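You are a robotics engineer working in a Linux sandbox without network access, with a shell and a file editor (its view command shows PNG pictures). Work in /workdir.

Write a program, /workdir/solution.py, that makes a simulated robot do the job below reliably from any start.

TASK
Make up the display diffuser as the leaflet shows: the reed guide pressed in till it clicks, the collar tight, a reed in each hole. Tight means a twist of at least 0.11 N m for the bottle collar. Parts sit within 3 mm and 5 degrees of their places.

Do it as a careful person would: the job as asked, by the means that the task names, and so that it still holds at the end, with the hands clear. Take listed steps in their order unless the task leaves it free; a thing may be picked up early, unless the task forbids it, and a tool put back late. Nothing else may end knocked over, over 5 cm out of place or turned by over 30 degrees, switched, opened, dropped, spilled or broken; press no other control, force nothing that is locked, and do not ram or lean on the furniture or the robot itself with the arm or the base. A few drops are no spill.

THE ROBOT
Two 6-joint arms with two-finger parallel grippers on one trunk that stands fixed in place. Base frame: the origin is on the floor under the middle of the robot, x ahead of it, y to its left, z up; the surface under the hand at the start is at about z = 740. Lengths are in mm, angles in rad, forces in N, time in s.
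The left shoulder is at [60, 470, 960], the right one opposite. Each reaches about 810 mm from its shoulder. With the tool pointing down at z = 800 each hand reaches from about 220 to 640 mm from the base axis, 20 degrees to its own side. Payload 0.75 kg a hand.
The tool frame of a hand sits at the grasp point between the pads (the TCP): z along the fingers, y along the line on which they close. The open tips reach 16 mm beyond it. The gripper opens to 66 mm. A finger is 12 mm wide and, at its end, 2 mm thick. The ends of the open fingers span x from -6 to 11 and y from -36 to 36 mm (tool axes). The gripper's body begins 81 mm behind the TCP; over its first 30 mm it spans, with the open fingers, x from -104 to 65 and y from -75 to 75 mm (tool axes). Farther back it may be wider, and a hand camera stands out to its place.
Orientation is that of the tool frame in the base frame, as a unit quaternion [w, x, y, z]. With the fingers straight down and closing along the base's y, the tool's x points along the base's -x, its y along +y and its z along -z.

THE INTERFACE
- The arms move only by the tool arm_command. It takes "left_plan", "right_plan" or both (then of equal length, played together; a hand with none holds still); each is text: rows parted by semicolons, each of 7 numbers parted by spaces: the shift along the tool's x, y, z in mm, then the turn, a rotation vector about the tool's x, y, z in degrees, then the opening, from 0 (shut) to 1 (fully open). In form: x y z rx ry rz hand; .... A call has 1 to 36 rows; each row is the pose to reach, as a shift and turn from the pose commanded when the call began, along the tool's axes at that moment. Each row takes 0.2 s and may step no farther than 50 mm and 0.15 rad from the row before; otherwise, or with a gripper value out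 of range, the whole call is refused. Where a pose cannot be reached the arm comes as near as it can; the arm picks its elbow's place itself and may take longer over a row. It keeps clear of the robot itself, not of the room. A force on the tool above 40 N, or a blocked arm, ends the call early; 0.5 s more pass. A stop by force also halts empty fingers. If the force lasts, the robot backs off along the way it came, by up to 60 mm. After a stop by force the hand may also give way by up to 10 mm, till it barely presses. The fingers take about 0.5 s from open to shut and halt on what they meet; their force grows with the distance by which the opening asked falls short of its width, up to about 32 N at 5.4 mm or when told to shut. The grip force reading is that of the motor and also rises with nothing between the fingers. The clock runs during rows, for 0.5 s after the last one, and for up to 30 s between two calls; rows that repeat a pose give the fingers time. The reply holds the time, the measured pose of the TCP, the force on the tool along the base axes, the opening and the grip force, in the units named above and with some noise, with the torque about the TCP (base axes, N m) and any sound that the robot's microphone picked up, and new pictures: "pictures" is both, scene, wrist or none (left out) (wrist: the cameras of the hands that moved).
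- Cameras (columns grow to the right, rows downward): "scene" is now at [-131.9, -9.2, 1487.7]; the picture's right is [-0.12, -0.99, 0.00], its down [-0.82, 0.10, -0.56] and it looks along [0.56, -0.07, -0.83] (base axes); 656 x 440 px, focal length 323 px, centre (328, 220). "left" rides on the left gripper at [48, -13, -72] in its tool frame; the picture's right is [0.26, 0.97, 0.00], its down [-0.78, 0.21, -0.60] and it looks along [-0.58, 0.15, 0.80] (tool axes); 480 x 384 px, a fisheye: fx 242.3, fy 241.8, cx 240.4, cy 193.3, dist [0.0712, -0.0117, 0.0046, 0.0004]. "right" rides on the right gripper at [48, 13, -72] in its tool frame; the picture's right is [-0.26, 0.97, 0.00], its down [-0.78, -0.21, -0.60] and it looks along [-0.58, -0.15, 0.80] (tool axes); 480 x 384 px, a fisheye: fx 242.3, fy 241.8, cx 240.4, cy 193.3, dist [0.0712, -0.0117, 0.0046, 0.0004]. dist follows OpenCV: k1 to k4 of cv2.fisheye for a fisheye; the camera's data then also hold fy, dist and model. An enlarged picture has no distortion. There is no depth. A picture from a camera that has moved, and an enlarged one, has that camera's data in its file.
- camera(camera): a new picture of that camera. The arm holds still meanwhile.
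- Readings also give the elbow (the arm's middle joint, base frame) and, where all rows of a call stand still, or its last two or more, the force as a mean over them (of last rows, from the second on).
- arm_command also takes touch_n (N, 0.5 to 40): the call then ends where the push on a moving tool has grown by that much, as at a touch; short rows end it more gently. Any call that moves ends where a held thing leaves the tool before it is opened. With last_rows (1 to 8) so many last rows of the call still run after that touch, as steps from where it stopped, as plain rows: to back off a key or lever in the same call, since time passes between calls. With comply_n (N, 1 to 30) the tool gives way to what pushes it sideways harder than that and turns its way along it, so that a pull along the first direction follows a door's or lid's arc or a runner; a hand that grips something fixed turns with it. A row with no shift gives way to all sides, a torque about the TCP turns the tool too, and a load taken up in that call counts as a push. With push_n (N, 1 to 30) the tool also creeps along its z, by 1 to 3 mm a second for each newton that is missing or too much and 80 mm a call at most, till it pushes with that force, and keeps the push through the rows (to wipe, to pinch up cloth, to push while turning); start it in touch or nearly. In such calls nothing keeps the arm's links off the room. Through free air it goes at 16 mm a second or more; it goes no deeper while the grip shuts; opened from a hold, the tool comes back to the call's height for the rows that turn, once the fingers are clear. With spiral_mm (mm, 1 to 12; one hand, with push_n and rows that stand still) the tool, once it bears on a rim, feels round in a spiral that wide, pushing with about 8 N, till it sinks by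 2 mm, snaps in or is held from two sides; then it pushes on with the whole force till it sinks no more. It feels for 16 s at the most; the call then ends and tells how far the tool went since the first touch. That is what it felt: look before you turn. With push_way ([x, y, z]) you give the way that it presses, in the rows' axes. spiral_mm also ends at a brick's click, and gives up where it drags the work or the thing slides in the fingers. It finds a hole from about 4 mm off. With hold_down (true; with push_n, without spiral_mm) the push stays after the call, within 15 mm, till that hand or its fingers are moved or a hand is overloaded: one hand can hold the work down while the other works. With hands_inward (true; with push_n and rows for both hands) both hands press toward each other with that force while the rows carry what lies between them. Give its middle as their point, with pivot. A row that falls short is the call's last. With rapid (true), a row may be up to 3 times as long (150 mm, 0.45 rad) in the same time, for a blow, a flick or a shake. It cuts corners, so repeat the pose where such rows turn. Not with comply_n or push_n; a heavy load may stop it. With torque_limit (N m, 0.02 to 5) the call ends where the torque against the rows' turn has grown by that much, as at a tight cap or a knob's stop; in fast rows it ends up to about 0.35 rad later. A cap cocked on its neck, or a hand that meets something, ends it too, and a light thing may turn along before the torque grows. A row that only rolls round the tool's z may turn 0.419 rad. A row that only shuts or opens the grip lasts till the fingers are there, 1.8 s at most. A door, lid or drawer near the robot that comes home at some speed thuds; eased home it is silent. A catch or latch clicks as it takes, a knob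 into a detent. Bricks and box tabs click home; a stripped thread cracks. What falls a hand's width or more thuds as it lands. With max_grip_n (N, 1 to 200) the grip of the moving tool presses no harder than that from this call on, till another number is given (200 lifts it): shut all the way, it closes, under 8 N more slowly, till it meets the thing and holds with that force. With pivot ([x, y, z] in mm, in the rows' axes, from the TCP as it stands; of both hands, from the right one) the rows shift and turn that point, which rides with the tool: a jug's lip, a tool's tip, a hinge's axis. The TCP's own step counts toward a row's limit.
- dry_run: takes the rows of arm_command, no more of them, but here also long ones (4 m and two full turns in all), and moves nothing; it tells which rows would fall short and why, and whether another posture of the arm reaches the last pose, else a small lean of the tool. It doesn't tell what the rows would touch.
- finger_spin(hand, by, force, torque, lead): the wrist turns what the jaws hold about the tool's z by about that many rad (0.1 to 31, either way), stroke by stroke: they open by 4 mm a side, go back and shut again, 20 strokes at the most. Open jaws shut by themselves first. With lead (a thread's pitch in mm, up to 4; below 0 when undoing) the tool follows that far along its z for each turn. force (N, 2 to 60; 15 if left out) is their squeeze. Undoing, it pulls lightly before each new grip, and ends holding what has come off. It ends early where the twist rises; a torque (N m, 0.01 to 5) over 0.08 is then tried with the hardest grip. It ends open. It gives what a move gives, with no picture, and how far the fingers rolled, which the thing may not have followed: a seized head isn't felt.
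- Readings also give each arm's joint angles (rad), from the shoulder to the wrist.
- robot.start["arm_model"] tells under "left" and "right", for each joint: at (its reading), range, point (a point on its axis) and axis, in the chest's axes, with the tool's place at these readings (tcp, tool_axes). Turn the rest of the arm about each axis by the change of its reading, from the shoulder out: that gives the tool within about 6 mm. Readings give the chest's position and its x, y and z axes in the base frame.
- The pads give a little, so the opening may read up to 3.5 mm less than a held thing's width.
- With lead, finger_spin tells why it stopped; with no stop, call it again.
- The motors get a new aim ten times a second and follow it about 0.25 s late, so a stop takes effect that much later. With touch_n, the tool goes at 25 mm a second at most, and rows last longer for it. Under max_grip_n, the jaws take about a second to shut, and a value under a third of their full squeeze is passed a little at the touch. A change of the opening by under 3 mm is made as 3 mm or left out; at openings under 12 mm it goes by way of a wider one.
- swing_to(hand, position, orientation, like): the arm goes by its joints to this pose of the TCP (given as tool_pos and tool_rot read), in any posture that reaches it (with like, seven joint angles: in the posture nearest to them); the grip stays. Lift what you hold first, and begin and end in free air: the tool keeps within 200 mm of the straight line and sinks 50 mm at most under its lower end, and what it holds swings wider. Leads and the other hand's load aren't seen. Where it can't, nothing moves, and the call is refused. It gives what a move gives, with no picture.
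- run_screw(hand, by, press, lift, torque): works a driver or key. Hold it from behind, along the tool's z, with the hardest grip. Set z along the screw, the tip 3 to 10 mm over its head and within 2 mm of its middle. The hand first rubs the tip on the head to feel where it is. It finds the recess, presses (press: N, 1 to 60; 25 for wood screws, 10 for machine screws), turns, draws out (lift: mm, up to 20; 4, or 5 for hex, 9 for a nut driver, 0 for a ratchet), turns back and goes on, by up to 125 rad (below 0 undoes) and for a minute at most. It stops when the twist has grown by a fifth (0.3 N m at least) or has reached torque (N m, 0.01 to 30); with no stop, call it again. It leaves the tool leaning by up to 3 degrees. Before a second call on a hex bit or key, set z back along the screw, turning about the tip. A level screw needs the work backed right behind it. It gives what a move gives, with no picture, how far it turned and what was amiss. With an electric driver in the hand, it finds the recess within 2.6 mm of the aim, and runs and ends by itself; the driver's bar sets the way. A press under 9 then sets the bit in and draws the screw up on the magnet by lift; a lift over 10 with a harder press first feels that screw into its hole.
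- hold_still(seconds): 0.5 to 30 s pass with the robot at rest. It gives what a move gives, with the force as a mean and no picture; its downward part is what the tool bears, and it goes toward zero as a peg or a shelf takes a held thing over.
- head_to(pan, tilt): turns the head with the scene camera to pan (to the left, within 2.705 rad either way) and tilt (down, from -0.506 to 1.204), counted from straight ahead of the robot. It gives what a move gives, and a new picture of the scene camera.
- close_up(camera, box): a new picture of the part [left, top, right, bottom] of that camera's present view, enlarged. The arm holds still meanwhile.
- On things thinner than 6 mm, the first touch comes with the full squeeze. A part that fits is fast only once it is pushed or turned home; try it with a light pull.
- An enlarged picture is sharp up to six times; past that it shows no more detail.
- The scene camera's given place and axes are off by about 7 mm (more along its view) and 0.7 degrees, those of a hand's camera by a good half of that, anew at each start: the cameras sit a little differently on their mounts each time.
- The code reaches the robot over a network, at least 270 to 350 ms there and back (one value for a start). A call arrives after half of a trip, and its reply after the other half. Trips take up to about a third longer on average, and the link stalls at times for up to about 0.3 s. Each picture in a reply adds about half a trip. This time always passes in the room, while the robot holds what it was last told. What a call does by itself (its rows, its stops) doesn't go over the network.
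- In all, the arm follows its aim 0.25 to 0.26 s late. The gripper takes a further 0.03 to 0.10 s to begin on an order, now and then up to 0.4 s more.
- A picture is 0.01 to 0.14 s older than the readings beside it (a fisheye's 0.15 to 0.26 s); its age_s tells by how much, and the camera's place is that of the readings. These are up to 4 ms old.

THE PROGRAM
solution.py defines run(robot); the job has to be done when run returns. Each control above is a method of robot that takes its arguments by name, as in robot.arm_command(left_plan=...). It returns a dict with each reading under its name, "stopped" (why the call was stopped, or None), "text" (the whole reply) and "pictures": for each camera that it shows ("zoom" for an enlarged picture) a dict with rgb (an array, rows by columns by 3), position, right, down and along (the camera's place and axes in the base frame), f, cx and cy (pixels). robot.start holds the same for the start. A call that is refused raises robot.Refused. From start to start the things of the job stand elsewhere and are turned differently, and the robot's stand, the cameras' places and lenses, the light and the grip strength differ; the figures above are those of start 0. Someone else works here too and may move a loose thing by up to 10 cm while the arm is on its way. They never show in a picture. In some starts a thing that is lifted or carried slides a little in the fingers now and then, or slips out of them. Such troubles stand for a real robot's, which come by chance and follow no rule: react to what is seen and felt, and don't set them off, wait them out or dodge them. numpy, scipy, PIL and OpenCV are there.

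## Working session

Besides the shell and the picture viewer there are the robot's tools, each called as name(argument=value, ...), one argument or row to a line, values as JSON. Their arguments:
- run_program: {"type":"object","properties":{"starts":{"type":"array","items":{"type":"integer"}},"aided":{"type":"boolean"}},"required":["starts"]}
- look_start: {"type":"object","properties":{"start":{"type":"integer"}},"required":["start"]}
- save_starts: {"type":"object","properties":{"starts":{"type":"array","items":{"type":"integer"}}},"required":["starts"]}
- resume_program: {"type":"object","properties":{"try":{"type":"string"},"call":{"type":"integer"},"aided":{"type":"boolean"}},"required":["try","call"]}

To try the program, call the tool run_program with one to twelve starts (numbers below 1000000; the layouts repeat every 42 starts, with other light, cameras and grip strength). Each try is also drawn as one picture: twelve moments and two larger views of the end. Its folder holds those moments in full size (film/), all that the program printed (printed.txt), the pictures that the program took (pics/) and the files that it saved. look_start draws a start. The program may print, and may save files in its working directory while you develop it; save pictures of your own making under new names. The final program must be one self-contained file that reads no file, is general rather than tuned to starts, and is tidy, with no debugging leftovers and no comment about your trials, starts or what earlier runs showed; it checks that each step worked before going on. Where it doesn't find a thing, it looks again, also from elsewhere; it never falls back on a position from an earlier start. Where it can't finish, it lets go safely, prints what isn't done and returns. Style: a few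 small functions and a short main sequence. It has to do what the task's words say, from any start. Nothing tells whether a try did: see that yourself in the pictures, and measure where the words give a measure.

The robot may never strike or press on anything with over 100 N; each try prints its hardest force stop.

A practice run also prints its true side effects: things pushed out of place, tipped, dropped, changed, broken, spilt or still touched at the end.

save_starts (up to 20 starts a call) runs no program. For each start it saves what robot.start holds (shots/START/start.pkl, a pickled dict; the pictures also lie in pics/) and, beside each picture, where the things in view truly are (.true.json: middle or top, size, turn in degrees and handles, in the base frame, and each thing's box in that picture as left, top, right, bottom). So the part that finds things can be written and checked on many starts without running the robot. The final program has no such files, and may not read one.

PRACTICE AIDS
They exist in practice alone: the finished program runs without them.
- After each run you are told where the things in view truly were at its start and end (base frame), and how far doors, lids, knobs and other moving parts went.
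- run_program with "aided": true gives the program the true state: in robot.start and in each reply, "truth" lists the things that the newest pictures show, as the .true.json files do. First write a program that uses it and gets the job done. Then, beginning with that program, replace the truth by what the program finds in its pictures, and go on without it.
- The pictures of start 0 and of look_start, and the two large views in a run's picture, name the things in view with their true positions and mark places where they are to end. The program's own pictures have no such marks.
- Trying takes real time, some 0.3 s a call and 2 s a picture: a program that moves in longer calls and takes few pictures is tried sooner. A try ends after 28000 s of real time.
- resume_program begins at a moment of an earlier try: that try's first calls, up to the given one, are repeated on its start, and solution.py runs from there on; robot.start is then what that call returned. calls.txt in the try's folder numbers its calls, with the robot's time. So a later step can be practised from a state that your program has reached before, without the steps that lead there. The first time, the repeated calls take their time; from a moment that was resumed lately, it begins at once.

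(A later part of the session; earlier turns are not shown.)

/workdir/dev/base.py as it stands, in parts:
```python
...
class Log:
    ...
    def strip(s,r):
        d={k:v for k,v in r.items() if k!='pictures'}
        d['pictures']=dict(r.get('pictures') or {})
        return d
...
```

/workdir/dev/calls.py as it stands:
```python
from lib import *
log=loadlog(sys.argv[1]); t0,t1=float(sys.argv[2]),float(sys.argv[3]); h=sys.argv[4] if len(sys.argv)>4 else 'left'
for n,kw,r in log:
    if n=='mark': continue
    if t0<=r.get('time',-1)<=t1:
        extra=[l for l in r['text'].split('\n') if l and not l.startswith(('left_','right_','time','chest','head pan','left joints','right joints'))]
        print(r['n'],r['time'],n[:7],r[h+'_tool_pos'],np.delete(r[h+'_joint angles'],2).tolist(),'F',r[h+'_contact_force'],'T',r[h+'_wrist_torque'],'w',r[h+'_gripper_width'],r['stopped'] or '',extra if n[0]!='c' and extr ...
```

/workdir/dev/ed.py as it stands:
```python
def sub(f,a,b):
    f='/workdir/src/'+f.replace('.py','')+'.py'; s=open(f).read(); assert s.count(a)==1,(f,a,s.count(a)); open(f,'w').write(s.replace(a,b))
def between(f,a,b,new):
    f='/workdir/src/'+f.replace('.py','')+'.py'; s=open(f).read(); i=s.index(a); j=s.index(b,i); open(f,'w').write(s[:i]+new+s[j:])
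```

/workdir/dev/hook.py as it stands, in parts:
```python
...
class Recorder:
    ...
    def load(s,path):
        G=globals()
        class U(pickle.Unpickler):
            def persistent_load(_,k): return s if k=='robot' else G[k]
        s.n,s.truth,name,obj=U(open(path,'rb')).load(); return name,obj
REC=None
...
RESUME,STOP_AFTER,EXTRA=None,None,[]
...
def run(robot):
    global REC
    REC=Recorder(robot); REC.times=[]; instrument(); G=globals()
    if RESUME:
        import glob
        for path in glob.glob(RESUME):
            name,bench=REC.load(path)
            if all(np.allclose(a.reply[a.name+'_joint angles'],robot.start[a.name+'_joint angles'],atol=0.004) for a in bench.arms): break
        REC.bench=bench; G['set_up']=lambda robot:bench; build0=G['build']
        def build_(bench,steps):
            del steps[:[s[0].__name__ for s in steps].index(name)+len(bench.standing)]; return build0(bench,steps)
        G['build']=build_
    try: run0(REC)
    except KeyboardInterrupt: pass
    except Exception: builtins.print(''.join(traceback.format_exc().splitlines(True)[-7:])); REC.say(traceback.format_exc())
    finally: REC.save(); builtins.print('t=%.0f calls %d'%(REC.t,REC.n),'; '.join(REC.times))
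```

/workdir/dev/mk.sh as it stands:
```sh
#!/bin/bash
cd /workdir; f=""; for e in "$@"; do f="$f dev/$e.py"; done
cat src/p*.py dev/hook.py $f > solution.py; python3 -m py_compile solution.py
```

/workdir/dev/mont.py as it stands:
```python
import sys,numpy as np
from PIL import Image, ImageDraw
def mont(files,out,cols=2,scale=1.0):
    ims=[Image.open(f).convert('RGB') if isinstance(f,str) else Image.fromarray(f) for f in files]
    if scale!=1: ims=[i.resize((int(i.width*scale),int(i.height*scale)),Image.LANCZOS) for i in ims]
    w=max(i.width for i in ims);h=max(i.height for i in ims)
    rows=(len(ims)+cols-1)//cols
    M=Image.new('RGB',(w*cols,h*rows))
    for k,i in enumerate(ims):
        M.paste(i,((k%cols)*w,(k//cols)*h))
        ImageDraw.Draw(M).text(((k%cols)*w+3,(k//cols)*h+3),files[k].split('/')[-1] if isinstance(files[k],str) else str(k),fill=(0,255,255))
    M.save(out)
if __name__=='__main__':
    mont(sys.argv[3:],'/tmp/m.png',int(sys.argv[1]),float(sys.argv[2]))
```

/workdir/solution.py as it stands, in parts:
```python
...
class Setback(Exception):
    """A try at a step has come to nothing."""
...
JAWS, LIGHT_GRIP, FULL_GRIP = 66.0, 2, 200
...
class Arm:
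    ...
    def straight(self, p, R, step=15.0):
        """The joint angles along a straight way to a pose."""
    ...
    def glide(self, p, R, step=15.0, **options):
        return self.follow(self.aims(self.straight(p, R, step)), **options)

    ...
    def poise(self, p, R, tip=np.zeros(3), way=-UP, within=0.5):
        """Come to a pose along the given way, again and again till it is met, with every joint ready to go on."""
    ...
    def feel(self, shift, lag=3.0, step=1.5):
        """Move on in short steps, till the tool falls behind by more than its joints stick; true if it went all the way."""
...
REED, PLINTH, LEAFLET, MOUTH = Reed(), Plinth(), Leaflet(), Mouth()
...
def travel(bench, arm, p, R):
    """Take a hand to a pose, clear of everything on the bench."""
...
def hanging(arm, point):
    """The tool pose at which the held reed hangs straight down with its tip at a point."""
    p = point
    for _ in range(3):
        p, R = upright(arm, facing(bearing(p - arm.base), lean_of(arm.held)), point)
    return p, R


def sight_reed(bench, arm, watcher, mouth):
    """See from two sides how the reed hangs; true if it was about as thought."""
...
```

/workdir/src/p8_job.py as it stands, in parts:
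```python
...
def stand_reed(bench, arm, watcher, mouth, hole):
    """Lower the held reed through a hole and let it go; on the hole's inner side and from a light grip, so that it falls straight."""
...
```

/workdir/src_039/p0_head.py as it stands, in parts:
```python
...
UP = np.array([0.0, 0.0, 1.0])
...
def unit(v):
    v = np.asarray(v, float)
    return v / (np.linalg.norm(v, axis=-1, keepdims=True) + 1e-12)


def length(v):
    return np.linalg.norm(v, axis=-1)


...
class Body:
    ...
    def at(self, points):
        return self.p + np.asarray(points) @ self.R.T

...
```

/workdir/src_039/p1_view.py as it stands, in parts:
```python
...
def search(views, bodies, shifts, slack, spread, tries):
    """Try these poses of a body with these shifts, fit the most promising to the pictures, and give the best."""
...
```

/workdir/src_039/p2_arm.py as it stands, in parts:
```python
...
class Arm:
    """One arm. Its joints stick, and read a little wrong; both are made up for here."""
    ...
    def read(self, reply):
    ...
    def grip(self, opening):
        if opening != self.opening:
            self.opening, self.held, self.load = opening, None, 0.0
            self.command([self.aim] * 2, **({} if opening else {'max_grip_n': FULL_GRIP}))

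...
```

```bash
cd /workdir/dev; cat t66.py; cat lib.py | head -30; grep -n "GUIDE = \|MOUTH" ../src/*.py | head
```

```text
import pickle,sys,glob,numpy as np
rows=[]
for pat in sys.argv[1:]:
  for d in sorted(glob.glob('/workdir/runs/%s_start*'%pat)):
    try: log=pickle.load(open(d+'/log.pkl','rb'))
    except Exception: continue
    prev=None; b=None
    for name,kw,r in log:
        if name=='mark' or not r.get('truth'): continue
        t=r['truth']; rs=[o for o in t if o['name']=='diffuser reed' and o['tilt']<30]
        b=next((np.array(o['centre']) for o in t if o['name']=='diffuser bottle'),b)
        if prev is not None:
            hi=[o for o in prev if 862<o['centre'][2]<895]; 
            if hi and not [o for o in rs if 862<o['centre'][2]]:
                k=prev.index(hi[0])
                if len(rs)==len(prev):
                    o=rs[k]; rows.append((d[-11:],len(rs),hi[0]['centre'][2]-860,hi[0]['tilt'],o['tilt'],np.hypot(*(hi[0]['centre']-b)[:2]),np.hypot(*(o['centre']-b)[:2]),*(np.array(o['centre'])-hi[0]['centre'])[:2]))
        prev=rs
T=np.array([r[1:] for r in rows]); print(len(T),'tilt hist',np.bincount(T[:,3].astype(int)),'drop',np.percentile(T[:,1],[5,50,95]))
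for r in rows:
    if r[4]>=4: print(r[0],np.round(r[1:],1))
for n in range(1,6): print(n,np.bincount(T[T[:,0]==n,3].astype(int)))
import glob,pickle,json,time,sys,os
sys.path.insert(0,'/workdir/dev')
for _f in sorted(glob.glob('/workdir/src/p*.py')): exec(compile(open(_f).read(),_f,'exec'))
from PIL import Image
from mont import mont
np.set_printoptions(precision=2, suppress=True, linewidth=200)
def loadlog(n): return pickle.load(open(f'/workdir/runs/{n}/log.pkl','rb'))
def shot(n): return pickle.load(open(f'/workdir/shots/{n}/start.pkl','rb'))
def truth(n):
    T={}
    for f in glob.glob(f'/workdir/shots/{n}/pics/*.true.json'):
        for o in json.load(open(f))['things']: T[o['name']]=o
    return T
def draw(view,P,z=2,col=(0,255,0),im=None,r=14):
    if im is None: im=cv2.resize(view.rgb,None,fx=z,fy=z,interpolation=cv2.INTER_CUBIC)
    for u in view.project(np.asarray(P,float).reshape(-1,3)):
        if np.abs(u).max()<5000: cv2.circle(im,tuple(np.int32(((u+.5)*z-.5)*16)),r,col,-1,cv2.LINE_AA,4)
    return im
COL=[(200,0,0),(0,140,0),(0,0,220),(200,120,0),(150,0,150),(0,150,150),(0,0,0)]
def plot(series,title='',w=500,h=300,lines=False):
    im=np.full((h,w,3),255,np.uint8); S=[(np.asarray(x,float),np.asarray(y,float)) for x,y in series if len(x)]
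    X=np.concatenate([s[0] for s in S]); Y=np.concatenate([s[1] for s in S]); x0,x1,y0,y1=X.min(),X.max()+1e-9,Y.min(),Y.max()+1e-9
    f=lambda x,y:np.int32(np.column_stack([45+(x-x0)/(x1-x0)*(w-55),h-20-(y-y0)/(y1-y0)*(h-40)]))
    for t in np.linspace(0,1,5):
        u=f(np.array([x0+t*(x1-x0)]),np.array([y0+t*(y1-y0)]))[0]; cv2.line(im,(45,u[1]),(w,u[1]),(225,)*3); cv2.line(im,(u[0],20),(u[0],h-20),(225,)*3)
        cv2.putText(im,'%.3g'%(y0+t*(y1-y0)),(0,u[1]+4),0,.38,(0,0,0)); cv2.putText(im,'%.4g'%(x0+t*(x1-x0)),(u[0]-25,h-5),0,.38,(0,0,0))
    for k,(x,y) in enumerate(S):
        P=f(x,y)
        if lines: cv2.polylines(im,[P],False,COL[k%7],1,cv2.LINE_AA)
        else:
../src/p4_parts.py:110:GUIDE = Shape('reed guide', [(0, 7, 0), (11.1, 7, 1), (11.1, 0, 1), (11.9, 0, 1), (12.6, 7, 1), (15, 7, 1), (15, 15, 1),
../src/p4_parts.py:114:REED, PLINTH, LEAFLET, MOUTH = Reed(), Plinth(), Leaflet(), Mouth()
../src/p8_job.py:163:    mouths = [Body(MOUTH, collar.p + 10 * UP, turn(yaw * UP)) for yaw in np.radians(np.arange(0, 72, 3))]
../src/p8_job.py:164:    mouth = min(mouths, key=lambda mouth: sum(view.sample(view.tone, view.project(mouth.at(MOUTH.holes - UP))).sum()
../src/p8_job.py:175:        bench.lying = bench.reeds_in(views)[:len(MOUTH.holes) - len(bench.standing)]
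../src/p8_job.py:261:    bench.standing = [Body(REED, mouth.at(hole) + 10 * UP) for hole in MOUTH.holes if filled(view, mouth, hole)]
../src/p8_job.py:262:    return sorted((hole for hole in MOUTH.holes if not filled(view, mouth, hole)), key=lambda hole: mouth.at(hole) @ front)
../src/p8_job.py:344:             (screw_collar, 'the collar')] + [(add_reed, 'a reed')] * len(MOUTH.holes)
```

```bash
cd /workdir; cat > dev/x4.py <<'E'

RESUME='/workdir/runs/039_start130/state_307.pkl'; STOP_AFTER='screw_collar'
E
dev/mk.sh x4; ls runs/039_start130/state*
```

```text
runs/039_start130/state_131.pkl
runs/039_start130/state_185.pkl
runs/039_start130/state_307.pkl
runs/039_start130/state_94.pkl
```

resume_program(
  try="039_start130",
  call=307,
  aided=true,
)

```text
start 130: the program ran to its end; ended at 1127 s after 312 calls; force stops 0; side effects: none; picture: runs/040_start130/film.png
truly, at the start (base frame, mm): diffuser bottle middle [559.0, 184.0, 792.0], turned -53.0 degrees; diffuser reed middle [436.0, -190.0, 762.0], turned -180.0 degrees; diffuser reed middle [458.0, -190.0, 762.0], turned -180.0 degrees; diffuser reed middle [480.0, -190.0, 762.0], turned -180.0 degrees; diffuser reed middle [502.0, -190.0, 762.0], turned -180.0 degrees; diffuser reed middle [524.0, -190.0, 762.0], turned -180.0 degrees; reed guide middle [372.0, 178.0, 748.0], turned -43.0 degrees; bottle collar middle [439.0, 224.0, 761.0], turned -45.0 degrees; diffuser parts board middle [480.0, 0.0, 751.0], turned -90.0 degrees; teak plinth middle [490.0, 20.0, 761.0], turned -90.0 degrees
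truly, at the end (base frame, mm): diffuser bottle middle [482.0, 30.0, 798.0], turned -100.0 degrees; diffuser reed middle [435.0, -189.0, 762.0], turned -180.0 degrees; diffuser reed middle [457.0, -189.0, 762.0], turned -180.0 degrees; diffuser reed middle [479.0, -189.0, 762.0], turned -180.0 degrees; diffuser reed middle [501.0, -189.0, 762.0], turned -180.0 degrees; diffuser reed middle [523.0, -189.0, 762.0], turned -180.0 degrees; reed guide middle [482.0, 30.0, 842.0], turned 80.0 degrees; bottle collar middle [482.0, 30.0, 840.0], turned -9.0 degrees; teak plinth middle [482.0, 30.0, 761.0], turned -91.0 degrees; diffuser parts board middle [479.0, 1.0, 751.0], turned -90.0 degrees; diffuser leaflet middle [831.0, -20.0, 873.0], turned -90.0 degrees
t=1126 calls 619 collar 523
```

```bash
cd /workdir/dev; cat > t76.py <<'E'
from lib import *
import re
rows=[]
for pat in sys.argv[1:]:
  for d in sorted(glob.glob('/workdir/runs/%s_start*'%pat)):
    try: log=pickle.load(open(d+'/log.pkl','rb'))
    except Exception: continue
    calls={r['n']:(k,kw,r) for k,kw,r in log if k!='mark'}
    hand=None
    for l in open(d+'/trace.txt'):
        n=int(l.split()[0]) if l[:4].strip().isdigit() else None
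        if ' stand_reed(' in l: hand='left' if '(left' in l else 'right'; head=l
        if hand and ' poise ' in l: n0=n; miss=np.array(re.search(r'miss \[(.*?)\]',l).group(1).split(),float)
        if hand and ' went ' in l: n1=n
        if hand and 'grip(%s, 14)'%hand in l:
            def pose(m):
                r=calls[m][2]; w,x,y,z=r[hand+'_tool_rot']; return np.array(r[hand+'_tool_pos']),Rotation.from_quat([x,y,z,w]).as_matrix(),r
            p0,R0,r0=pose(n0); pf,Rf,rf=pose(n1); p1,R1,r1=pose(n-1); p2,R2,r2=pose(n)
            up=lambda r:[o for o in r['truth'] if o['name']=='diffuser reed' and o['tilt']<30]
            z,a,c=up(r0),up(r1),up(pose(n+2)[2])
            b=[np.array(o['centre']) for o in r1['truth'] if o['name'] in('bottle collar','diffuser bottle','reed guide')]
            hi=[k for k,o in enumerate(a) if o['centre'][2]>864]
            if hi and len(a)==len(c)==len(z) and b:
                k=hi[0]; b=np.mean(b,0); out=unit((a[k]['centre']-b)*[1,1,0]); 
                lev=lambda p,R,dz:p+R@(R0.T@(-dz*UP))
                dr=lev(p1,R1,115)-lev(p0,R0,115)+miss*[1,1,0]
                df=lev(pf,Rf,115)-lev(p0,R0,115)+miss*[1,1,0]
                dq=(np.delete(r1[hand+'_joint angles'],2)-np.delete(r0[hand+'_joint angles'],2))*1e3
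                rows.append((d[-11:],hand[0],c[k]['tilt'],length((z[k]['centre']-b)[:2]),length((a[k]['centre']-b)[:2]),dr@out,dr@np.cross(UP,out),df@out,*dq[[0,3,5]]))
            hand=None
T=np.array([r[2:] for r in rows]); print(len(T),'std',T.std(0),'mean',T.mean(0)); print('corr r0 vs drift out',np.corrcoef(T[:,2],T[:,3])[0,1],np.polyfit(T[:,3],T[:,2],1),'resid',np.std(T[:,2]-np.polyval(np.polyfit(T[:,3],T[:,2],1),T[:,3])))
print('tilt r_start r0 | out tang out_after_feel | dq0 dq3 dq5')
for r in sorted(rows,key=lambda r:r[5])[:6]+sorted(rows,key=lambda r:r[5])[-12:]: print(r[0],r[1],' '.join('%5.1f'%v for v in r[2:]))
for lo,hi in ((-9,-1.5),(-1.5,-.5),(-.5,.5),(.5,1.5),(1.5,9)):
    S=T[(T[:,3]>=lo)&(T[:,3]<hi)]; print('out',lo,hi,np.bincount(S[:,0].astype(int)))
for lo,hi in ((0,1),(1,2),(2,9)):
    S=T[(abs(T[:,4])>=lo)&(abs(T[:,4])<hi)]; print('tang',lo,hi,np.bincount(S[:,0].astype(int)))
E
python3 t76.py 038 039
```

```text
115 std [0.95 0.81 0.9  1.34 1.4  0.62 1.82 6.78 5.29] mean [ 1.44  8.08  8.13  0.05 -0.05 -0.03 -1.14 -1.76  1.1 ]
corr r0 vs drift out 0.33069586846984356 [0.22 8.12] resid 0.8511477855540345
tilt r_start r0 | out tang out_after_feel | dq0 dq3 dq5
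038_start94 r   1.0   8.9   8.1  -3.2  -0.5  -1.0   0.0  -8.0   1.0
038_start98 r   2.0   8.5   8.9  -2.7  -0.7  -0.6   0.0   8.0  -1.0
39_start126 r   1.0   6.7   5.8  -2.4   0.6  -1.0   0.0 -10.0   4.0
39_start143 r   1.0   6.7   7.6  -2.4   0.9  -0.9  -5.0 -16.0   9.0
39_start144 r   1.0   6.4   7.8  -2.2   1.5  -0.6  -2.0   7.0 -10.0
39_start126 r   2.0   7.8   7.1  -2.2  -1.3  -0.2   0.0  -8.0   5.0
39_start143 r   1.0   9.0   8.1   1.7  -0.7   0.9  -3.0  -2.0   5.0
038_start89 r   1.0   9.1   9.1   1.7  -1.1   0.4  -4.0   4.0  -7.0
39_start137 r   2.0   7.0   8.1   2.0   0.5  -0.0  -1.0  -5.0   4.0
39_start138 r   3.0   9.1   9.2   2.0  -1.9   0.9  -2.0 -10.0   7.0
038_start94 r   1.0   8.1   8.1   2.1  -1.2   0.2  -1.0   1.0   1.0
39_start129 r   1.0   7.3   8.2   2.2  -1.1   1.4   0.0  -4.0   3.0
39_start126 r   2.0   8.0   9.0   2.6  -1.5   0.8   0.0   0.0  -2.0
39_start143 r   6.0   9.4  10.3   2.8   0.3   0.3   0.0   0.0   4.0
038_start98 r   1.0   8.6   7.8   3.1   1.0   0.8   0.0   7.0 -10.0
038_start94 r   1.0   8.9   8.9   3.2   1.4   0.5   0.0   0.0   2.0
038_start98 r   2.0   8.2   8.2   3.3  -1.5   0.2   2.0  -2.0  -6.0
038_start96 r   4.0   9.2   9.2   3.5   0.5   0.3   0.0  -4.0   7.0
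out -9 -1.5 [ 0 10  4]
out -1.5 -0.5 [ 2 13  6  2]
out -0.5 0.5 [ 4 22 10  1  2  1]
out 0.5 1.5 [ 2 14  7  1]
out 1.5 9 [0 7 4 1 1 0 1]
tang 0 1 [ 5 37 18  3  3  1  1]
tang 1 2 [ 2 19 10  2]
tang 2 9 [ 1 10  3]
```

```bash
cd /workdir; grep twists runs/040_start130/trace.txt | tail -4; for s in 126 129 143 144 138; do grep -m1 "STEP add_reed" runs/039_start$s/trace.txt; done; cat > dev/x5.py <<'E'

RESUME='/workdir/runs/039_start1*/state_[3-6]??.pkl'
BIAS=[3.5,-3.5,3.5,-3.5,-3.5]
stand0=stand_reed
def stand_reed(bench, arm, watcher, mouth, hole):
    global LAT
    LAT=BIAS[len(bench.standing)]*unit(mouth.at(hole)-mouth.p)
    return stand0(bench, arm, watcher, mouth, hole)
adv0=Arm.advance
def advance(self, shift, *a, **options):
    if not options: return adv0(self,shift,*a)
    return adv0(self,shift+LAT,*a,**options)
Arm.advance=advance
E
dev/mk.sh x5
```

```text
 533  981.7  twists [0.07, 0.05, 0.05, 0.1, 0.08] drag 0.04 F [ 0.8 -0.1 -2.1]
 560 1028.3  twists [0.05, 0.11, 0.07, 0.1, 0.11] drag 0.04 F [ 0.6 -1.4 -2.8]
 590 1080.0  twists [0.08, 0.05, 0.06, 0.05, 0.06] drag 0.04 F [ 0.6 -1.1 -2.5]
 616 1124.3  twists [0.11, 0.28, 0.32, 0.27] drag 0.04 F [ 0.1 -0.3 -2.4]
 447  800.7 STEP add_reed
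 495  901.9 STEP add_reed
 453  843.6 STEP add_reed
 492  942.2 STEP add_reed
 572 1097.4 STEP add_reed
```

resume_program(
  try="039_start143",
  call=453,
  aided=true,
)

```text
start 143: the program ran to its end; ended at 1040 s after 109 calls; force stops 0; side effects: none; picture: runs/041_start143/film.png
truly, at the start (base frame, mm): diffuser bottle middle [421.0, 77.0, 792.0], turned 91.0 degrees; diffuser reed middle [336.0, -290.0, 762.0], turned -180.0 degrees; diffuser reed middle [358.0, -290.0, 762.0], turned -180.0 degrees; diffuser reed middle [380.0, -290.0, 762.0], turned -180.0 degrees; diffuser reed middle [402.0, -290.0, 762.0], turned -180.0 degrees; diffuser reed middle [424.0, -290.0, 762.0], turned -180.0 degrees; reed guide middle [297.0, -200.0, 756.0], turned -128.0 degrees; bottle collar middle [300.0, 131.0, 761.0], turned 167.0 degrees; teak plinth middle [390.0, -80.0, 761.0], turned -90.0 degrees; diffuser parts board middle [380.0, -100.0, 751.0], turned -90.0 degrees; diffuser leaflet middle [728.0, -167.0, 873.0], turned -78.0 degrees
truly, at the end (base frame, mm): diffuser bottle middle [388.0, -84.0, 798.0], turned 80.0 degrees; diffuser reed middle [336.0, -290.0, 762.0], turned 180.0 degrees; diffuser reed middle [358.0, -290.0, 762.0], turned 180.0 degrees; diffuser reed middle [380.0, -290.0, 762.0], turned 180.0 degrees; diffuser reed middle [402.0, -290.0, 762.0], turned 180.0 degrees; diffuser reed middle [424.0, -290.0, 762.0], turned 180.0 degrees; reed guide middle [388.0, -84.0, 842.0], turned 171.0 degrees; bottle collar middle [388.0, -84.0, 840.0], turned -45.0 degrees; teak plinth middle [387.0, -83.0, 761.0], turned -91.0 degrees; diffuser parts board middle [380.0, -100.0, 751.0], turned -90.0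 degrees; diffuser leaflet middle [728.0, -167.0, 873.0], turned -78.0 degrees
t883 Setback: the collar is not where it was
t913 Setback: the collar is not where it was
t942 Setback: the collar is not where it was
t970 Setback: the collar is not where it was
t998 Setback: the collar is not where it was
t1028 Setback: the collar is not where it was
t1038 Stopped: too many setbacks. Not done: a reed, a reed, a reed, a reed, a reed.
t=1038 calls 604
```

resume_program(
  try="039_start126",
  call=447,
  aided=true,
)

```text
start 126: the program ran to its end; ended at 987 s after 107 calls; force stops 0; side effects: none; picture: runs/042_start126/film.png
truly, at the start (base frame, mm): diffuser bottle middle [420.0, 200.0, 792.0], turned -90.0 degrees; diffuser reed middle [336.0, -140.0, 762.0], turned -180.0 degrees; diffuser reed middle [358.0, -140.0, 762.0], turned -180.0 degrees; diffuser reed middle [380.0, -140.0, 762.0], turned -180.0 degrees; diffuser reed middle [402.0, -140.0, 762.0], turned -180.0 degrees; diffuser reed middle [424.0, -140.0, 762.0], turned -180.0 degrees; reed guide middle [355.0, 200.0, 756.0], turned -56.0 degrees; bottle collar middle [411.0, 271.0, 761.0], turned 16.0 degrees; teak plinth middle [390.0, 70.0, 761.0], turned -90.0 degrees; diffuser parts board middle [380.0, 50.0, 751.0], turned -90.0 degrees; diffuser leaflet middle [733.0, 41.0, 873.0], turned -95.0 degrees
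truly, at the end (base frame, mm): diffuser bottle middle [390.0, 70.0, 798.0], turned 123.0 degrees; diffuser reed middle [336.0, -140.0, 762.0], turned 180.0 degrees; diffuser reed middle [358.0, -140.0, 762.0], turned 180.0 degrees; diffuser reed middle [380.0, -140.0, 762.0], turned 180.0 degrees; diffuser reed middle [402.0, -140.0, 762.0], turned 180.0 degrees; diffuser reed middle [424.0, -140.0, 762.0], turned 180.0 degrees; reed guide middle [390.0, 70.0, 842.0], turned 124.0 degrees; bottle collar middle [390.0, 70.0, 840.0], turned 33.0 degrees
t831 Setback: the collar is not where it was
t861 Setback: the collar is not where it was
t890 Setback: the collar is not where it was
t918 Setback: the collar is not where it was
t947 Setback: the collar is not where it was
t976 Setback: the collar is not where it was
t986 Stopped: too many setbacks. Not done: a reed, a reed, a reed, a reed, a reed.
t=986 calls 602
```

resume_program(
  try="039_start144",
  call=492,
  aided=true,
)

```text
start 144: the program ran to its end; ended at 1155 s after 109 calls; force stops 0; side effects: none; picture: runs/043_start144/film.png
truly, at the start (base frame, mm): diffuser bottle middle [413.0, 77.0, 792.0], turned -68.0 degrees; diffuser reed middle [286.0, -290.0, 762.0], turned -180.0 degrees; diffuser reed middle [308.0, -290.0, 762.0], turned -180.0 degrees; diffuser reed middle [330.0, -290.0, 762.0], turned -180.0 degrees; diffuser reed middle [352.0, -290.0, 762.0], turned -180.0 degrees; diffuser reed middle [374.0, -290.0, 762.0], turned -180.0 degrees; reed guide middle [321.0, 81.0, 756.0], turned 21.0 degrees; bottle collar middle [431.0, 158.0, 760.0], turned 174.0 degrees; diffuser parts board middle [330.0, -100.0, 751.0], turned -90.0 degrees;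 teak plinth middle [340.0, -80.0, 761.0], turned -90.0 degrees; diffuser leaflet middle [656.0, -137.0, 873.0], turned -91.0 degrees
truly, at the end (base frame, mm): diffuser bottle middle [338.0, -82.0, 798.0], turned -16.0 degrees; diffuser reed middle [286.0, -290.0, 762.0], turned 180.0 degrees; diffuser reed middle [308.0, -290.0, 762.0], turned 180.0 degrees; diffuser reed middle [330.0, -290.0, 762.0], turned 180.0 degrees; diffuser reed middle [352.0, -290.0, 762.0], turned 180.0 degrees; diffuser reed middle [374.0, -290.0, 762.0], turned 180.0 degrees; reed guide middle [338.0, -82.0, 842.0], turned 77.0 degrees; bottle collar middle [338.0, -82.0, 840.0], turned -39.0 degrees; teak plinth middle [338.0, -81.0, 761.0], turned -91.0 degrees; diffuser parts board middle [330.0, -100.0, 751.0], turned -90.0 degrees; diffuser leaflet middle [656.0, -137.0, 873.0], turned -91.0 degrees
t982 Setback: the collar is not where it was
t1016 Setback: the collar is not where it was
t1047 Setback: the collar is not where it was
t1079 Setback: the collar is not where it was
t1111 Setback: the collar is not where it was
t1143 Setback: the collar is not where it was
t1154 Stopped: too many setbacks. Not done: a reed, a reed, a reed, a reed, a reed.
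t=1154 calls 604
```

```bash
cd /workdir/dev; sed -i 's/for r in sorted(rows,key=lambda r:r\[5\])\[:6\]+sorted(rows,key=lambda r:r\[5\])\[-12:\]/for r in (sorted(rows,key=lambda r:r[5]) if len(rows)<40 else sorted(rows,key=lambda r:-r[2])[:8])/' t76.py; python3 t76.py 041 042 043
```

```text
0 std nan mean nan
numpy/_core/_methods.py:222: RuntimeWarning: Degrees of freedom <= 0 for slice
  ret = _var(a, axis=axis, dtype=dtype, out=out, ddof=ddof,
numpy/_core/_methods.py:180: RuntimeWarning: invalid value encountered in divide
  arrmean = um.true_divide(arrmean, div, out=arrmean,
numpy/_core/_methods.py:214: RuntimeWarning: invalid value encountered in scalar divide
  ret = ret.dtype.type(ret / rcount)
/workdir/dev/t76.py:31: RuntimeWarning: Mean of empty slice.
  T=np.array([r[2:] for r in rows]); print(len(T),'std',T.std(0),'mean',T.mean(0)); print('corr r0 vs drift out',np.corrcoef(T[:,2],T[:,3])[0,1],np.polyfit(T[:,3],T[:,2],1),'resid',np.std(T[:,2]-np.polyval(np.polyfit(T[:,3],T[:,2],1),T[:,3])))
numpy/_core/_methods.py:144: RuntimeWarning: invalid value encountered in scalar divide
  ret = ret.dtype.type(ret / rcount)
Traceback (most recent call last):
  File "/workdir/dev/t76.py", line 31, in <module>
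    T=np.array([r[2:] for r in rows]); print(len(T),'std',T.std(0),'mean',T.mean(0)); print('corr r0 vs drift out',np.corrcoef(T[:,2],T[:,3])[0,1],np.polyfit(T[:,3],T[:,2],1),'resid',np.std(T[:,2]-np.polyval(np.polyfit(T[:,3],T[:,2],1),T[:,3])))
                                                                                                                               ~^^^^^
IndexError: too many indices for array: array is 1-dimensional, but 2 were indexed
```

```bash
cd /workdir; sed -n 450,456p runs/039_start143/calls.txt | cut -c1-120; head -3 runs/041_start143/trace.txt; sed -n 450,456p runs/041_start143/calls.txt | cut -c1-120;  cd dev; python3 calls.py 039_start143 836 848 right;  python3 calls.py 041_start143 836 850 right; ls ../runs/039_start143/state*
```

```text
450 841.7 s arm_command
451 842.1 s close_up
452 843.6 s hold_still
453 844.0 s close_up
454 851.0 s arm_command
455 856.0 s arm_command
456 857.8 s arm_command
 495  844.0 KEPT add_reed
 495  844.0 STEP add_reed
 495  844.0 find_reeds()
450 841.7 s arm_command
451 842.1 s close_up
452 843.6 s hold_still
453 844.0 s close_up
454 849.3 s arm_command
455 851.1 s arm_command
456 856.0 s arm_command
447 837.6 arm_com [386.0, -78.4, 849.8] [0.89, 0.644, 1.321, -0.04, 1.152, -1.189] F [3.9, 2.7, 15.6] T [-0.06, 0.08, 0.25] w 39.6  
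448 838.8 arm_com [386.0, -78.5, 850.0] [0.892, 0.642, 1.323, -0.042, 1.152, -1.185] F [0.4, 2.5, 4.0] T [-0.09, 0.12, -0.11] w 39.6  
449 840.3 arm_com [386.2, -78.6, 850.0] [0.89, 0.642, 1.323, -0.042, 1.152, -1.185] F [0.7, 1.6, 0.3] T [-0.04, 0.01, -0.02] w 56.9  
450 841.7 arm_com [385.3, -80.3, 881.8] [0.892, 0.599, 1.286, -0.044, 1.237, -1.185] F [0.1, 0.6, -2.7] T [0.05, -0.04, -0.05] w 56.9  
452 843.6 hold_st [385.4, -80.2, 882.5] [0.892, 0.599, 1.286, -0.044, 1.237, -1.185] F [1.4, 0.1, -3.4] T [0.07, -0.01, 0.01] w 56.9  
496 849.3 arm_com [385.7, -79.7, 884.5] [0.892, 0.595, 1.283, -0.044, 1.239, -1.185] F [0.8, 0.7, -2.5] T [0.08, 0.01, 0.0] w 56.9  
../runs/039_start143/state_130.pkl
../runs/039_start143/state_195.pkl
../runs/039_start143/state_270.pkl
../runs/039_start143/state_453.pkl
../runs/039_start143/state_519.pkl
../runs/039_start143/state_572.pkl
../runs/039_start143/state_625.pkl
../runs/039_start143/state_675.pkl
../runs/039_start143/state_95.pkl
```

```bash
cd /workdir/dev; python3 - <<'E'
s=open('hook.py').read()
a=s[s.index("        for path in glob.glob(RESUME):"):s.index("        REC.bench=bench; G['set_up']")]
b='''        def gap_(path):
            name,bench=REC.load(path); return sum(np.abs(np.subtract(a.reply[a.name+'_joint angles'],robot.start[a.name+'_joint angles'])).sum() for a in bench.arms)+10*abs(max(a.reply['time'] for a in bench.arms)-robot.start['time'])/100
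        path=min(glob.glob(RESUME),key=gap_); builtins.print(path,gap_(path)); name,bench=REC.load(path)
'''
open('hook.py','w').write(s.replace(a,b))
E
./mk.sh x5
```

```text
(no output)
```

resume_program(
  try="039_start143",
  call=453,
  aided=true,
)

```text
start 143: the program ran to its end; ended at 1374 s after 288 calls; force stops 0; side effects: none; picture: runs/044_start143/film.png
truly, at the start (base frame, mm): diffuser bottle middle [421.0, 77.0, 792.0], turned 91.0 degrees; diffuser reed middle [336.0, -290.0, 762.0], turned -180.0 degrees; diffuser reed middle [358.0, -290.0, 762.0], turned -180.0 degrees; diffuser reed middle [380.0, -290.0, 762.0], turned -180.0 degrees; diffuser reed middle [402.0, -290.0, 762.0], turned -180.0 degrees; diffuser reed middle [424.0, -290.0, 762.0], turned -180.0 degrees; reed guide middle [297.0, -200.0, 756.0], turned -128.0 degrees; bottle collar middle [300.0, 131.0, 761.0], turned 167.0 degrees; teak plinth middle [390.0, -80.0, 761.0], turned -90.0 degrees; diffuser parts board middle [380.0, -100.0, 751.0], turned -90.0 degrees; diffuser leaflet middle [728.0, -167.0, 873.0], turned -78.0 degrees
truly, at the end (base frame, mm): diffuser bottle middle [387.0, -84.0, 798.0], turned 80.0 degrees; diffuser reed middle [386.0, -77.0, 860.0], turned 49.0 degrees; diffuser reed middle [380.0, -83.0, 860.0], turned 49.0 degrees; diffuser reed middle [385.0, -90.0, 860.0], turned 52.0 degrees; diffuser reed middle [396.0, -87.0, 860.0], turned 49.0 degrees; diffuser reed middle [396.0, -77.0, 859.0], turned 47.0 degrees; reed guide middle [387.0, -84.0, 842.0], turned 171.0 degrees; bottle collar middle [387.0, -84.0, 840.0], turned -45.0 degrees
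/workdir/runs/039_start143/state_453.pkl 0.07999999999999763
t=1374 calls 741 reed 123; reed 98; reed 96; reed 92; reed 96
```

resume_program(
  try="039_start126",
  call=447,
  aided=true,
)

```text
start 126: the program ran to its end; ended at 1321 s after 291 calls; force stops 0; side effects: none; picture: runs/045_start126/film.png
truly, at the start (base frame, mm): diffuser bottle middle [420.0, 200.0, 792.0], turned -90.0 degrees; diffuser reed middle [336.0, -140.0, 762.0], turned -180.0 degrees; diffuser reed middle [358.0, -140.0, 762.0], turned -180.0 degrees; diffuser reed middle [380.0, -140.0, 762.0], turned -180.0 degrees; diffuser reed middle [402.0, -140.0, 762.0], turned -180.0 degrees; diffuser reed middle [424.0, -140.0, 762.0], turned -180.0 degrees; reed guide middle [355.0, 200.0, 756.0], turned -56.0 degrees; bottle collar middle [411.0, 271.0, 761.0], turned 16.0 degrees; teak plinth middle [390.0, 70.0, 761.0], turned -90.0 degrees; diffuser parts board middle [380.0, 50.0, 751.0], turned -90.0 degrees; diffuser leaflet middle [733.0, 41.0, 873.0], turned -95.0 degrees
truly, at the end (base frame, mm): diffuser bottle middle [390.0, 70.0, 798.0], turned 123.0 degrees; diffuser reed middle [394.0, 63.0, 860.0], turned 58.0 degrees; diffuser reed middle [383.0, 68.0, 860.0], turned 58.0 degrees; diffuser reed middle [385.0, 76.0, 860.0], turned 59.0 degrees; diffuser reed middle [399.0, 69.0, 860.0], turned 57.0 degrees; diffuser reed middle [394.0, 79.0, 860.0], turned 59.0 degrees; reed guide middle [390.0, 70.0, 842.0], turned 124.0 degrees; bottle collar middle [390.0, 70.0, 840.0], turned 33.0 degrees
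/workdir/runs/039_start126/state_447.pkl 0.05499999999999547
t=1321 calls 738 reed 129; reed 89; reed 101; reed 90; reed 88
```

resume_program(
  try="039_start144",
  call=492,
  aided=true,
)

```text
start 144: the program ran to its end; ended at 1474 s after 282 calls; force stops 0; side effects: none; picture: runs/046_start144/film.png
truly, at the start (base frame, mm): diffuser bottle middle [413.0, 77.0, 792.0], turned -68.0 degrees; diffuser reed middle [286.0, -290.0, 762.0], turned -180.0 degrees; diffuser reed middle [308.0, -290.0, 762.0], turned -180.0 degrees; diffuser reed middle [330.0, -290.0, 762.0], turned -180.0 degrees; diffuser reed middle [352.0, -290.0, 762.0], turned -180.0 degrees; diffuser reed middle [374.0, -290.0, 762.0], turned -180.0 degrees; reed guide middle [321.0, 81.0, 756.0], turned 21.0 degrees; bottle collar middle [431.0, 158.0, 760.0], turned 174.0 degrees; diffuser parts board middle [330.0, -100.0, 751.0], turned -90.0 degrees; teak plinth middle [340.0, -80.0, 761.0], turned -90.0 degrees; diffuser leaflet middle [656.0, -137.0, 873.0], turned -91.0 degrees
truly, at the end (base frame, mm): diffuser bottle middle [338.0, -82.0, 798.0], turned -16.0 degrees; diffuser reed middle [346.0, -77.0, 860.0], turned 52.0 degrees; diffuser reed middle [335.0, -75.0, 860.0], turned 55.0 degrees; diffuser reed middle [345.0, -88.0, 860.0], turned 53.0 degrees; diffuser reed middle [331.0, -79.0, 860.0], turned 54.0 degrees; diffuser reed middle [334.0, -87.0, 860.0], turned 54.0 degrees; reed guide middle [338.0, -82.0, 842.0], turned 77.0 degrees; bottle collar middle [338.0, -82.0, 840.0], turned -39.0 degrees
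/workdir/runs/039_start144/state_492.pkl 0.05499999999999795
t=1474 calls 774 reed 134; reed 92; reed 92; reed 98; reed 90
```

```bash
cd /workdir/dev; python3 t76.py 044 045 046
```

```text
15 std [1.59 0.79 1.3  2.01 2.33 0.7  3.03 8.91 5.54] mean [ 2.    7.65  7.77  0.29  0.23  0.34 -0.33  0.87 -2.8 ]
corr r0 vs drift out 0.6808088407435688 [0.44 7.64] resid 0.9524517236954018
tilt r_start r0 | out tang out_after_feel | dq0 dq3 dq5
44_start143 r   2.0   6.1   6.1  -2.6  -1.3   0.5   4.0   7.0  -7.0
46_start144 r   1.0   8.5   6.4  -2.5  -2.7  -0.3   0.0   4.0  -7.0
45_start126 r   1.0   7.8   7.2  -2.3   0.3  -0.5   0.0  -6.0   0.0
44_start143 r   1.0   6.7   7.3  -1.8   1.8   0.2   7.0  23.0  -9.0
46_start144 r   3.0   8.5   8.5  -1.3  -0.4  -0.2  -3.0  -9.0  -7.0
45_start126 r   2.0   7.2   7.1  -1.2   3.1   0.8  -2.0   3.0  -2.0
44_start143 r   1.0   7.1   6.1  -0.4  -3.5  -0.3  -4.0  -8.0   5.0
46_start144 r   1.0   8.0   7.1   0.7   2.8   0.1   0.0   3.0  -9.0
46_start144 r   2.0   7.6   8.6   1.5   3.8   0.1   0.0  -7.0  -5.0
45_start126 r   1.0   7.3   6.7   1.7   2.9   1.4   0.0   2.0   2.0
44_start143 r   7.0   7.8   9.9   1.9   1.2  -0.9  -5.0  -7.0   7.0
46_start144 r   0.0   8.2   7.6   2.1  -0.8   0.6  -4.0  -7.0  -4.0
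44_start143 r   2.0   6.7   8.5   2.5   1.3   1.5   0.0  -1.0   5.0
45_start126 r   3.0   8.0   9.1   3.0  -2.0   1.4   2.0  16.0 -11.0
45_start126 r   3.0   9.2  10.4   3.0  -3.1   0.6   0.0   0.0   0.0
out -9 -1.5 [0 3 1]
out -1.5 -0.5 [0 0 1 1]
out -0.5 0.5 [0 1]
out 0.5 1.5 [0 1 1]
out 1.5 9 [1 1 1 2 0 0 0 1]
tang 0 1 [1 1 0 1]
tang 1 2 [0 1 2 1 0 0 0 1]
tang 2 9 [0 4 2 1]
```

```bash
cd /workdir; diff -r src_039 src | head -90; grep -n "def stand_reed" -A24 src/p8_job.py; ls runs | tail -5
```

```text
diff -r src_039/p7_hands.py src/p7_hands.py
227a228,234
> def draw_back(arm, held):
>     """Open the fingers and draw back from what they held in this way."""
>     p, R = arm.pose()
>     arm.grip(opening_for(held.shape))
>     arm.glide(p - run_up(held) * R[:, 2], R)
> 
> 
229c236
<     """Open the fingers and draw back from the part."""
---
>     """Leave the held part where it is."""
231,236c238,240
<     part, back = arm.carried(), run_up(arm.held)
<     p, R = arm.pose()
<     arm.grip(opening_for(part.shape))
<     arm.glide(p - back * R[:, 2], R)
<     if part.shape is not REED:
<         bench.parts[part.shape] = part
---
>     if arm.held.shape is not REED:
>         bench.parts[arm.held.shape] = arm.carried()
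>     draw_back(arm, arm.held)
diff -r src_039/p8_job.py src/p8_job.py
74,76c74,76
< def twist(arm, press, most):
<     """Turn the held collar clockwise as far as the arm goes, bearing down on it; true if it got tight."""
<     (p, R), middle, path = arm.pose(), arm.carried().p, [arm.q]
---
> def screw_path(arm, middle, most):
>     """The joint angles that turn the hand clockwise down the thread, by so much or as far as the arm goes."""
>     (p, R), path = arm.pose(), [arm.q]
82a83,89
>     return path
> 
> 
> def twist(bench, arm, press, most):
>     """Give the held collar a turn on the neck, bearing down on it, and leave it there; true if it got tight."""
>     held, bench.parts[COLLAR], arm.held = arm.held, arm.carried(), None
>     path = screw_path(arm, bench.parts[COLLAR].p, most)
91c98
<         if tight or not free:
---
>         if tight or not free or abs(arm.width - arm.span) > 3:
93d99
<     arm.load = 0.0
95a102,104
>     arm.load = 0.0
>     arm.ease()
>     draw_back(arm, held)
128,129c137
<         tight = twist(arm, press, span)
<         let_go(bench, arm)
---
>         tight = twist(bench, arm, press, span)
140,141c148
<         twist(arm, 10, 2.5)
<         let_go(bench, arm)
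---
>         twist(bench, arm, 10, 2.5)
221:def stand_reed(bench, arm, watcher, mouth, hole):
222-    """Lower the held reed through a hole and let it go; on the hole's inner side and from a light grip, so that it falls straight."""
223-    hole, beside = 0.89 * hole, mouth.p + [-28, 28 * arm.side, 28]
224-    travel(bench, arm, *hanging(arm, beside))
225-    for _ in range(8):
226-        if sight_reed(bench, arm, watcher, mouth):
227-            arm.glide(*hanging(arm, mouth.at(hole) + 20 * UP))
228-            arm.poise(*hanging(arm, mouth.at(hole) + 9 * UP), arm.held.at(REED.foot))
229-            if arm.feel(-22 * UP):
230-                break
231-            arm.glide(*hanging(arm, mouth.at(hole) + 25 * UP))
232-        arm.glide(*hanging(arm, beside))
233-    else:
234-        raise Setback('the reed does not go into its hole')
235-    p, R = hanging(arm, mouth.at(hole) - 70 * UP)
236-    arm.advance((p - arm.pose()[0]) * UP, max_grip_n=LIGHT_GRIP)
237-    arm.grip(14)
238-    back = heading(bearing(-R[:, 2]))
239-    arm.glide(p + 25 * UP + 10 * back, R)
240-    arm.glide(p + 50 * UP + 100 * back, R)
241-
242-
243-def filled(view, mouth, hole):
244-    """Whether the tan of a reed crosses the pale far rim of a hole."""
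245-    colours = cv2.GaussianBlur(view.rgb + np.float32(4), (0, 0), 1)
042_start126
043_start144
044_start143
045_start126
046_start144
```

```bash
cd /workdir/dev; python3 - <<'E'
from ed import sub
sub('p8_job','''    """Lower the held reed through a hole and let it go; on the hole's inner side and from a light grip, so that it falls straight."""
    hole, beside = 0.89 * hole, mouth.p + [-28, 28 * arm.side, 28]
    travel(bench, arm, *hanging(arm, beside))
    for _ in range(8):
        if sight_reed(bench, arm, watcher, mouth):
            arm.glide(*hanging(arm, mouth.at(hole) + 20 * UP))
            arm.poise(*hanging(arm, mouth.at(hole) + 9 * UP), arm.held.at(REED.foot))
            if arm.feel(-22 * UP):
                break
            arm.glide(*hanging(arm, mouth.at(hole) + 25 * UP))
        arm.glide(*hanging(arm, beside))
    else:
        raise Setback('the reed does not go into its hole')
    p, R = hanging(arm, mouth.at(hole) - 70 * UP)
    arm.advance((p - arm.pose()[0]) * UP, max_grip_n=LIGHT_GRIP)
''','''    """Lower the held reed through a hole, along its inner side and clear of the guide's skirt, and let it go from a light grip."""
    entry, beside = 0.89 * hole, mouth.p + [-28, 28 * arm.side, 28]
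    travel(bench, arm, *hanging(arm, beside))
    for _ in range(8):
        if sight_reed(bench, arm, watcher, mouth):
            arm.glide(*hanging(arm, mouth.at(entry) + 20 * UP))
            arm.poise(*hanging(arm, mouth.at(entry) + 9 * UP), arm.held.at(REED.foot))
            if arm.feel(-22 * UP):
                break
            arm.glide(*hanging(arm, mouth.at(entry) + 25 * UP))
        arm.glide(*hanging(arm, beside))
    else:
        raise Setback('the reed does not go into its hole')
    p, R = hanging(arm, mouth.at(0.6 * hole) - 70 * UP)
    arm.advance(p - arm.pose()[0], max_grip_n=LIGHT_GRIP)
''')
E
./mk.sh; tail -3 ../solution.py
```

```text
    except KeyboardInterrupt: pass
    except Exception: builtins.print(''.join(traceback.format_exc().splitlines(True)[-7:])); REC.say(traceback.format_exc())
    finally: REC.save(); builtins.print('t=%.0f calls %d'%(REC.t,REC.n),'; '.join(REC.times))
```

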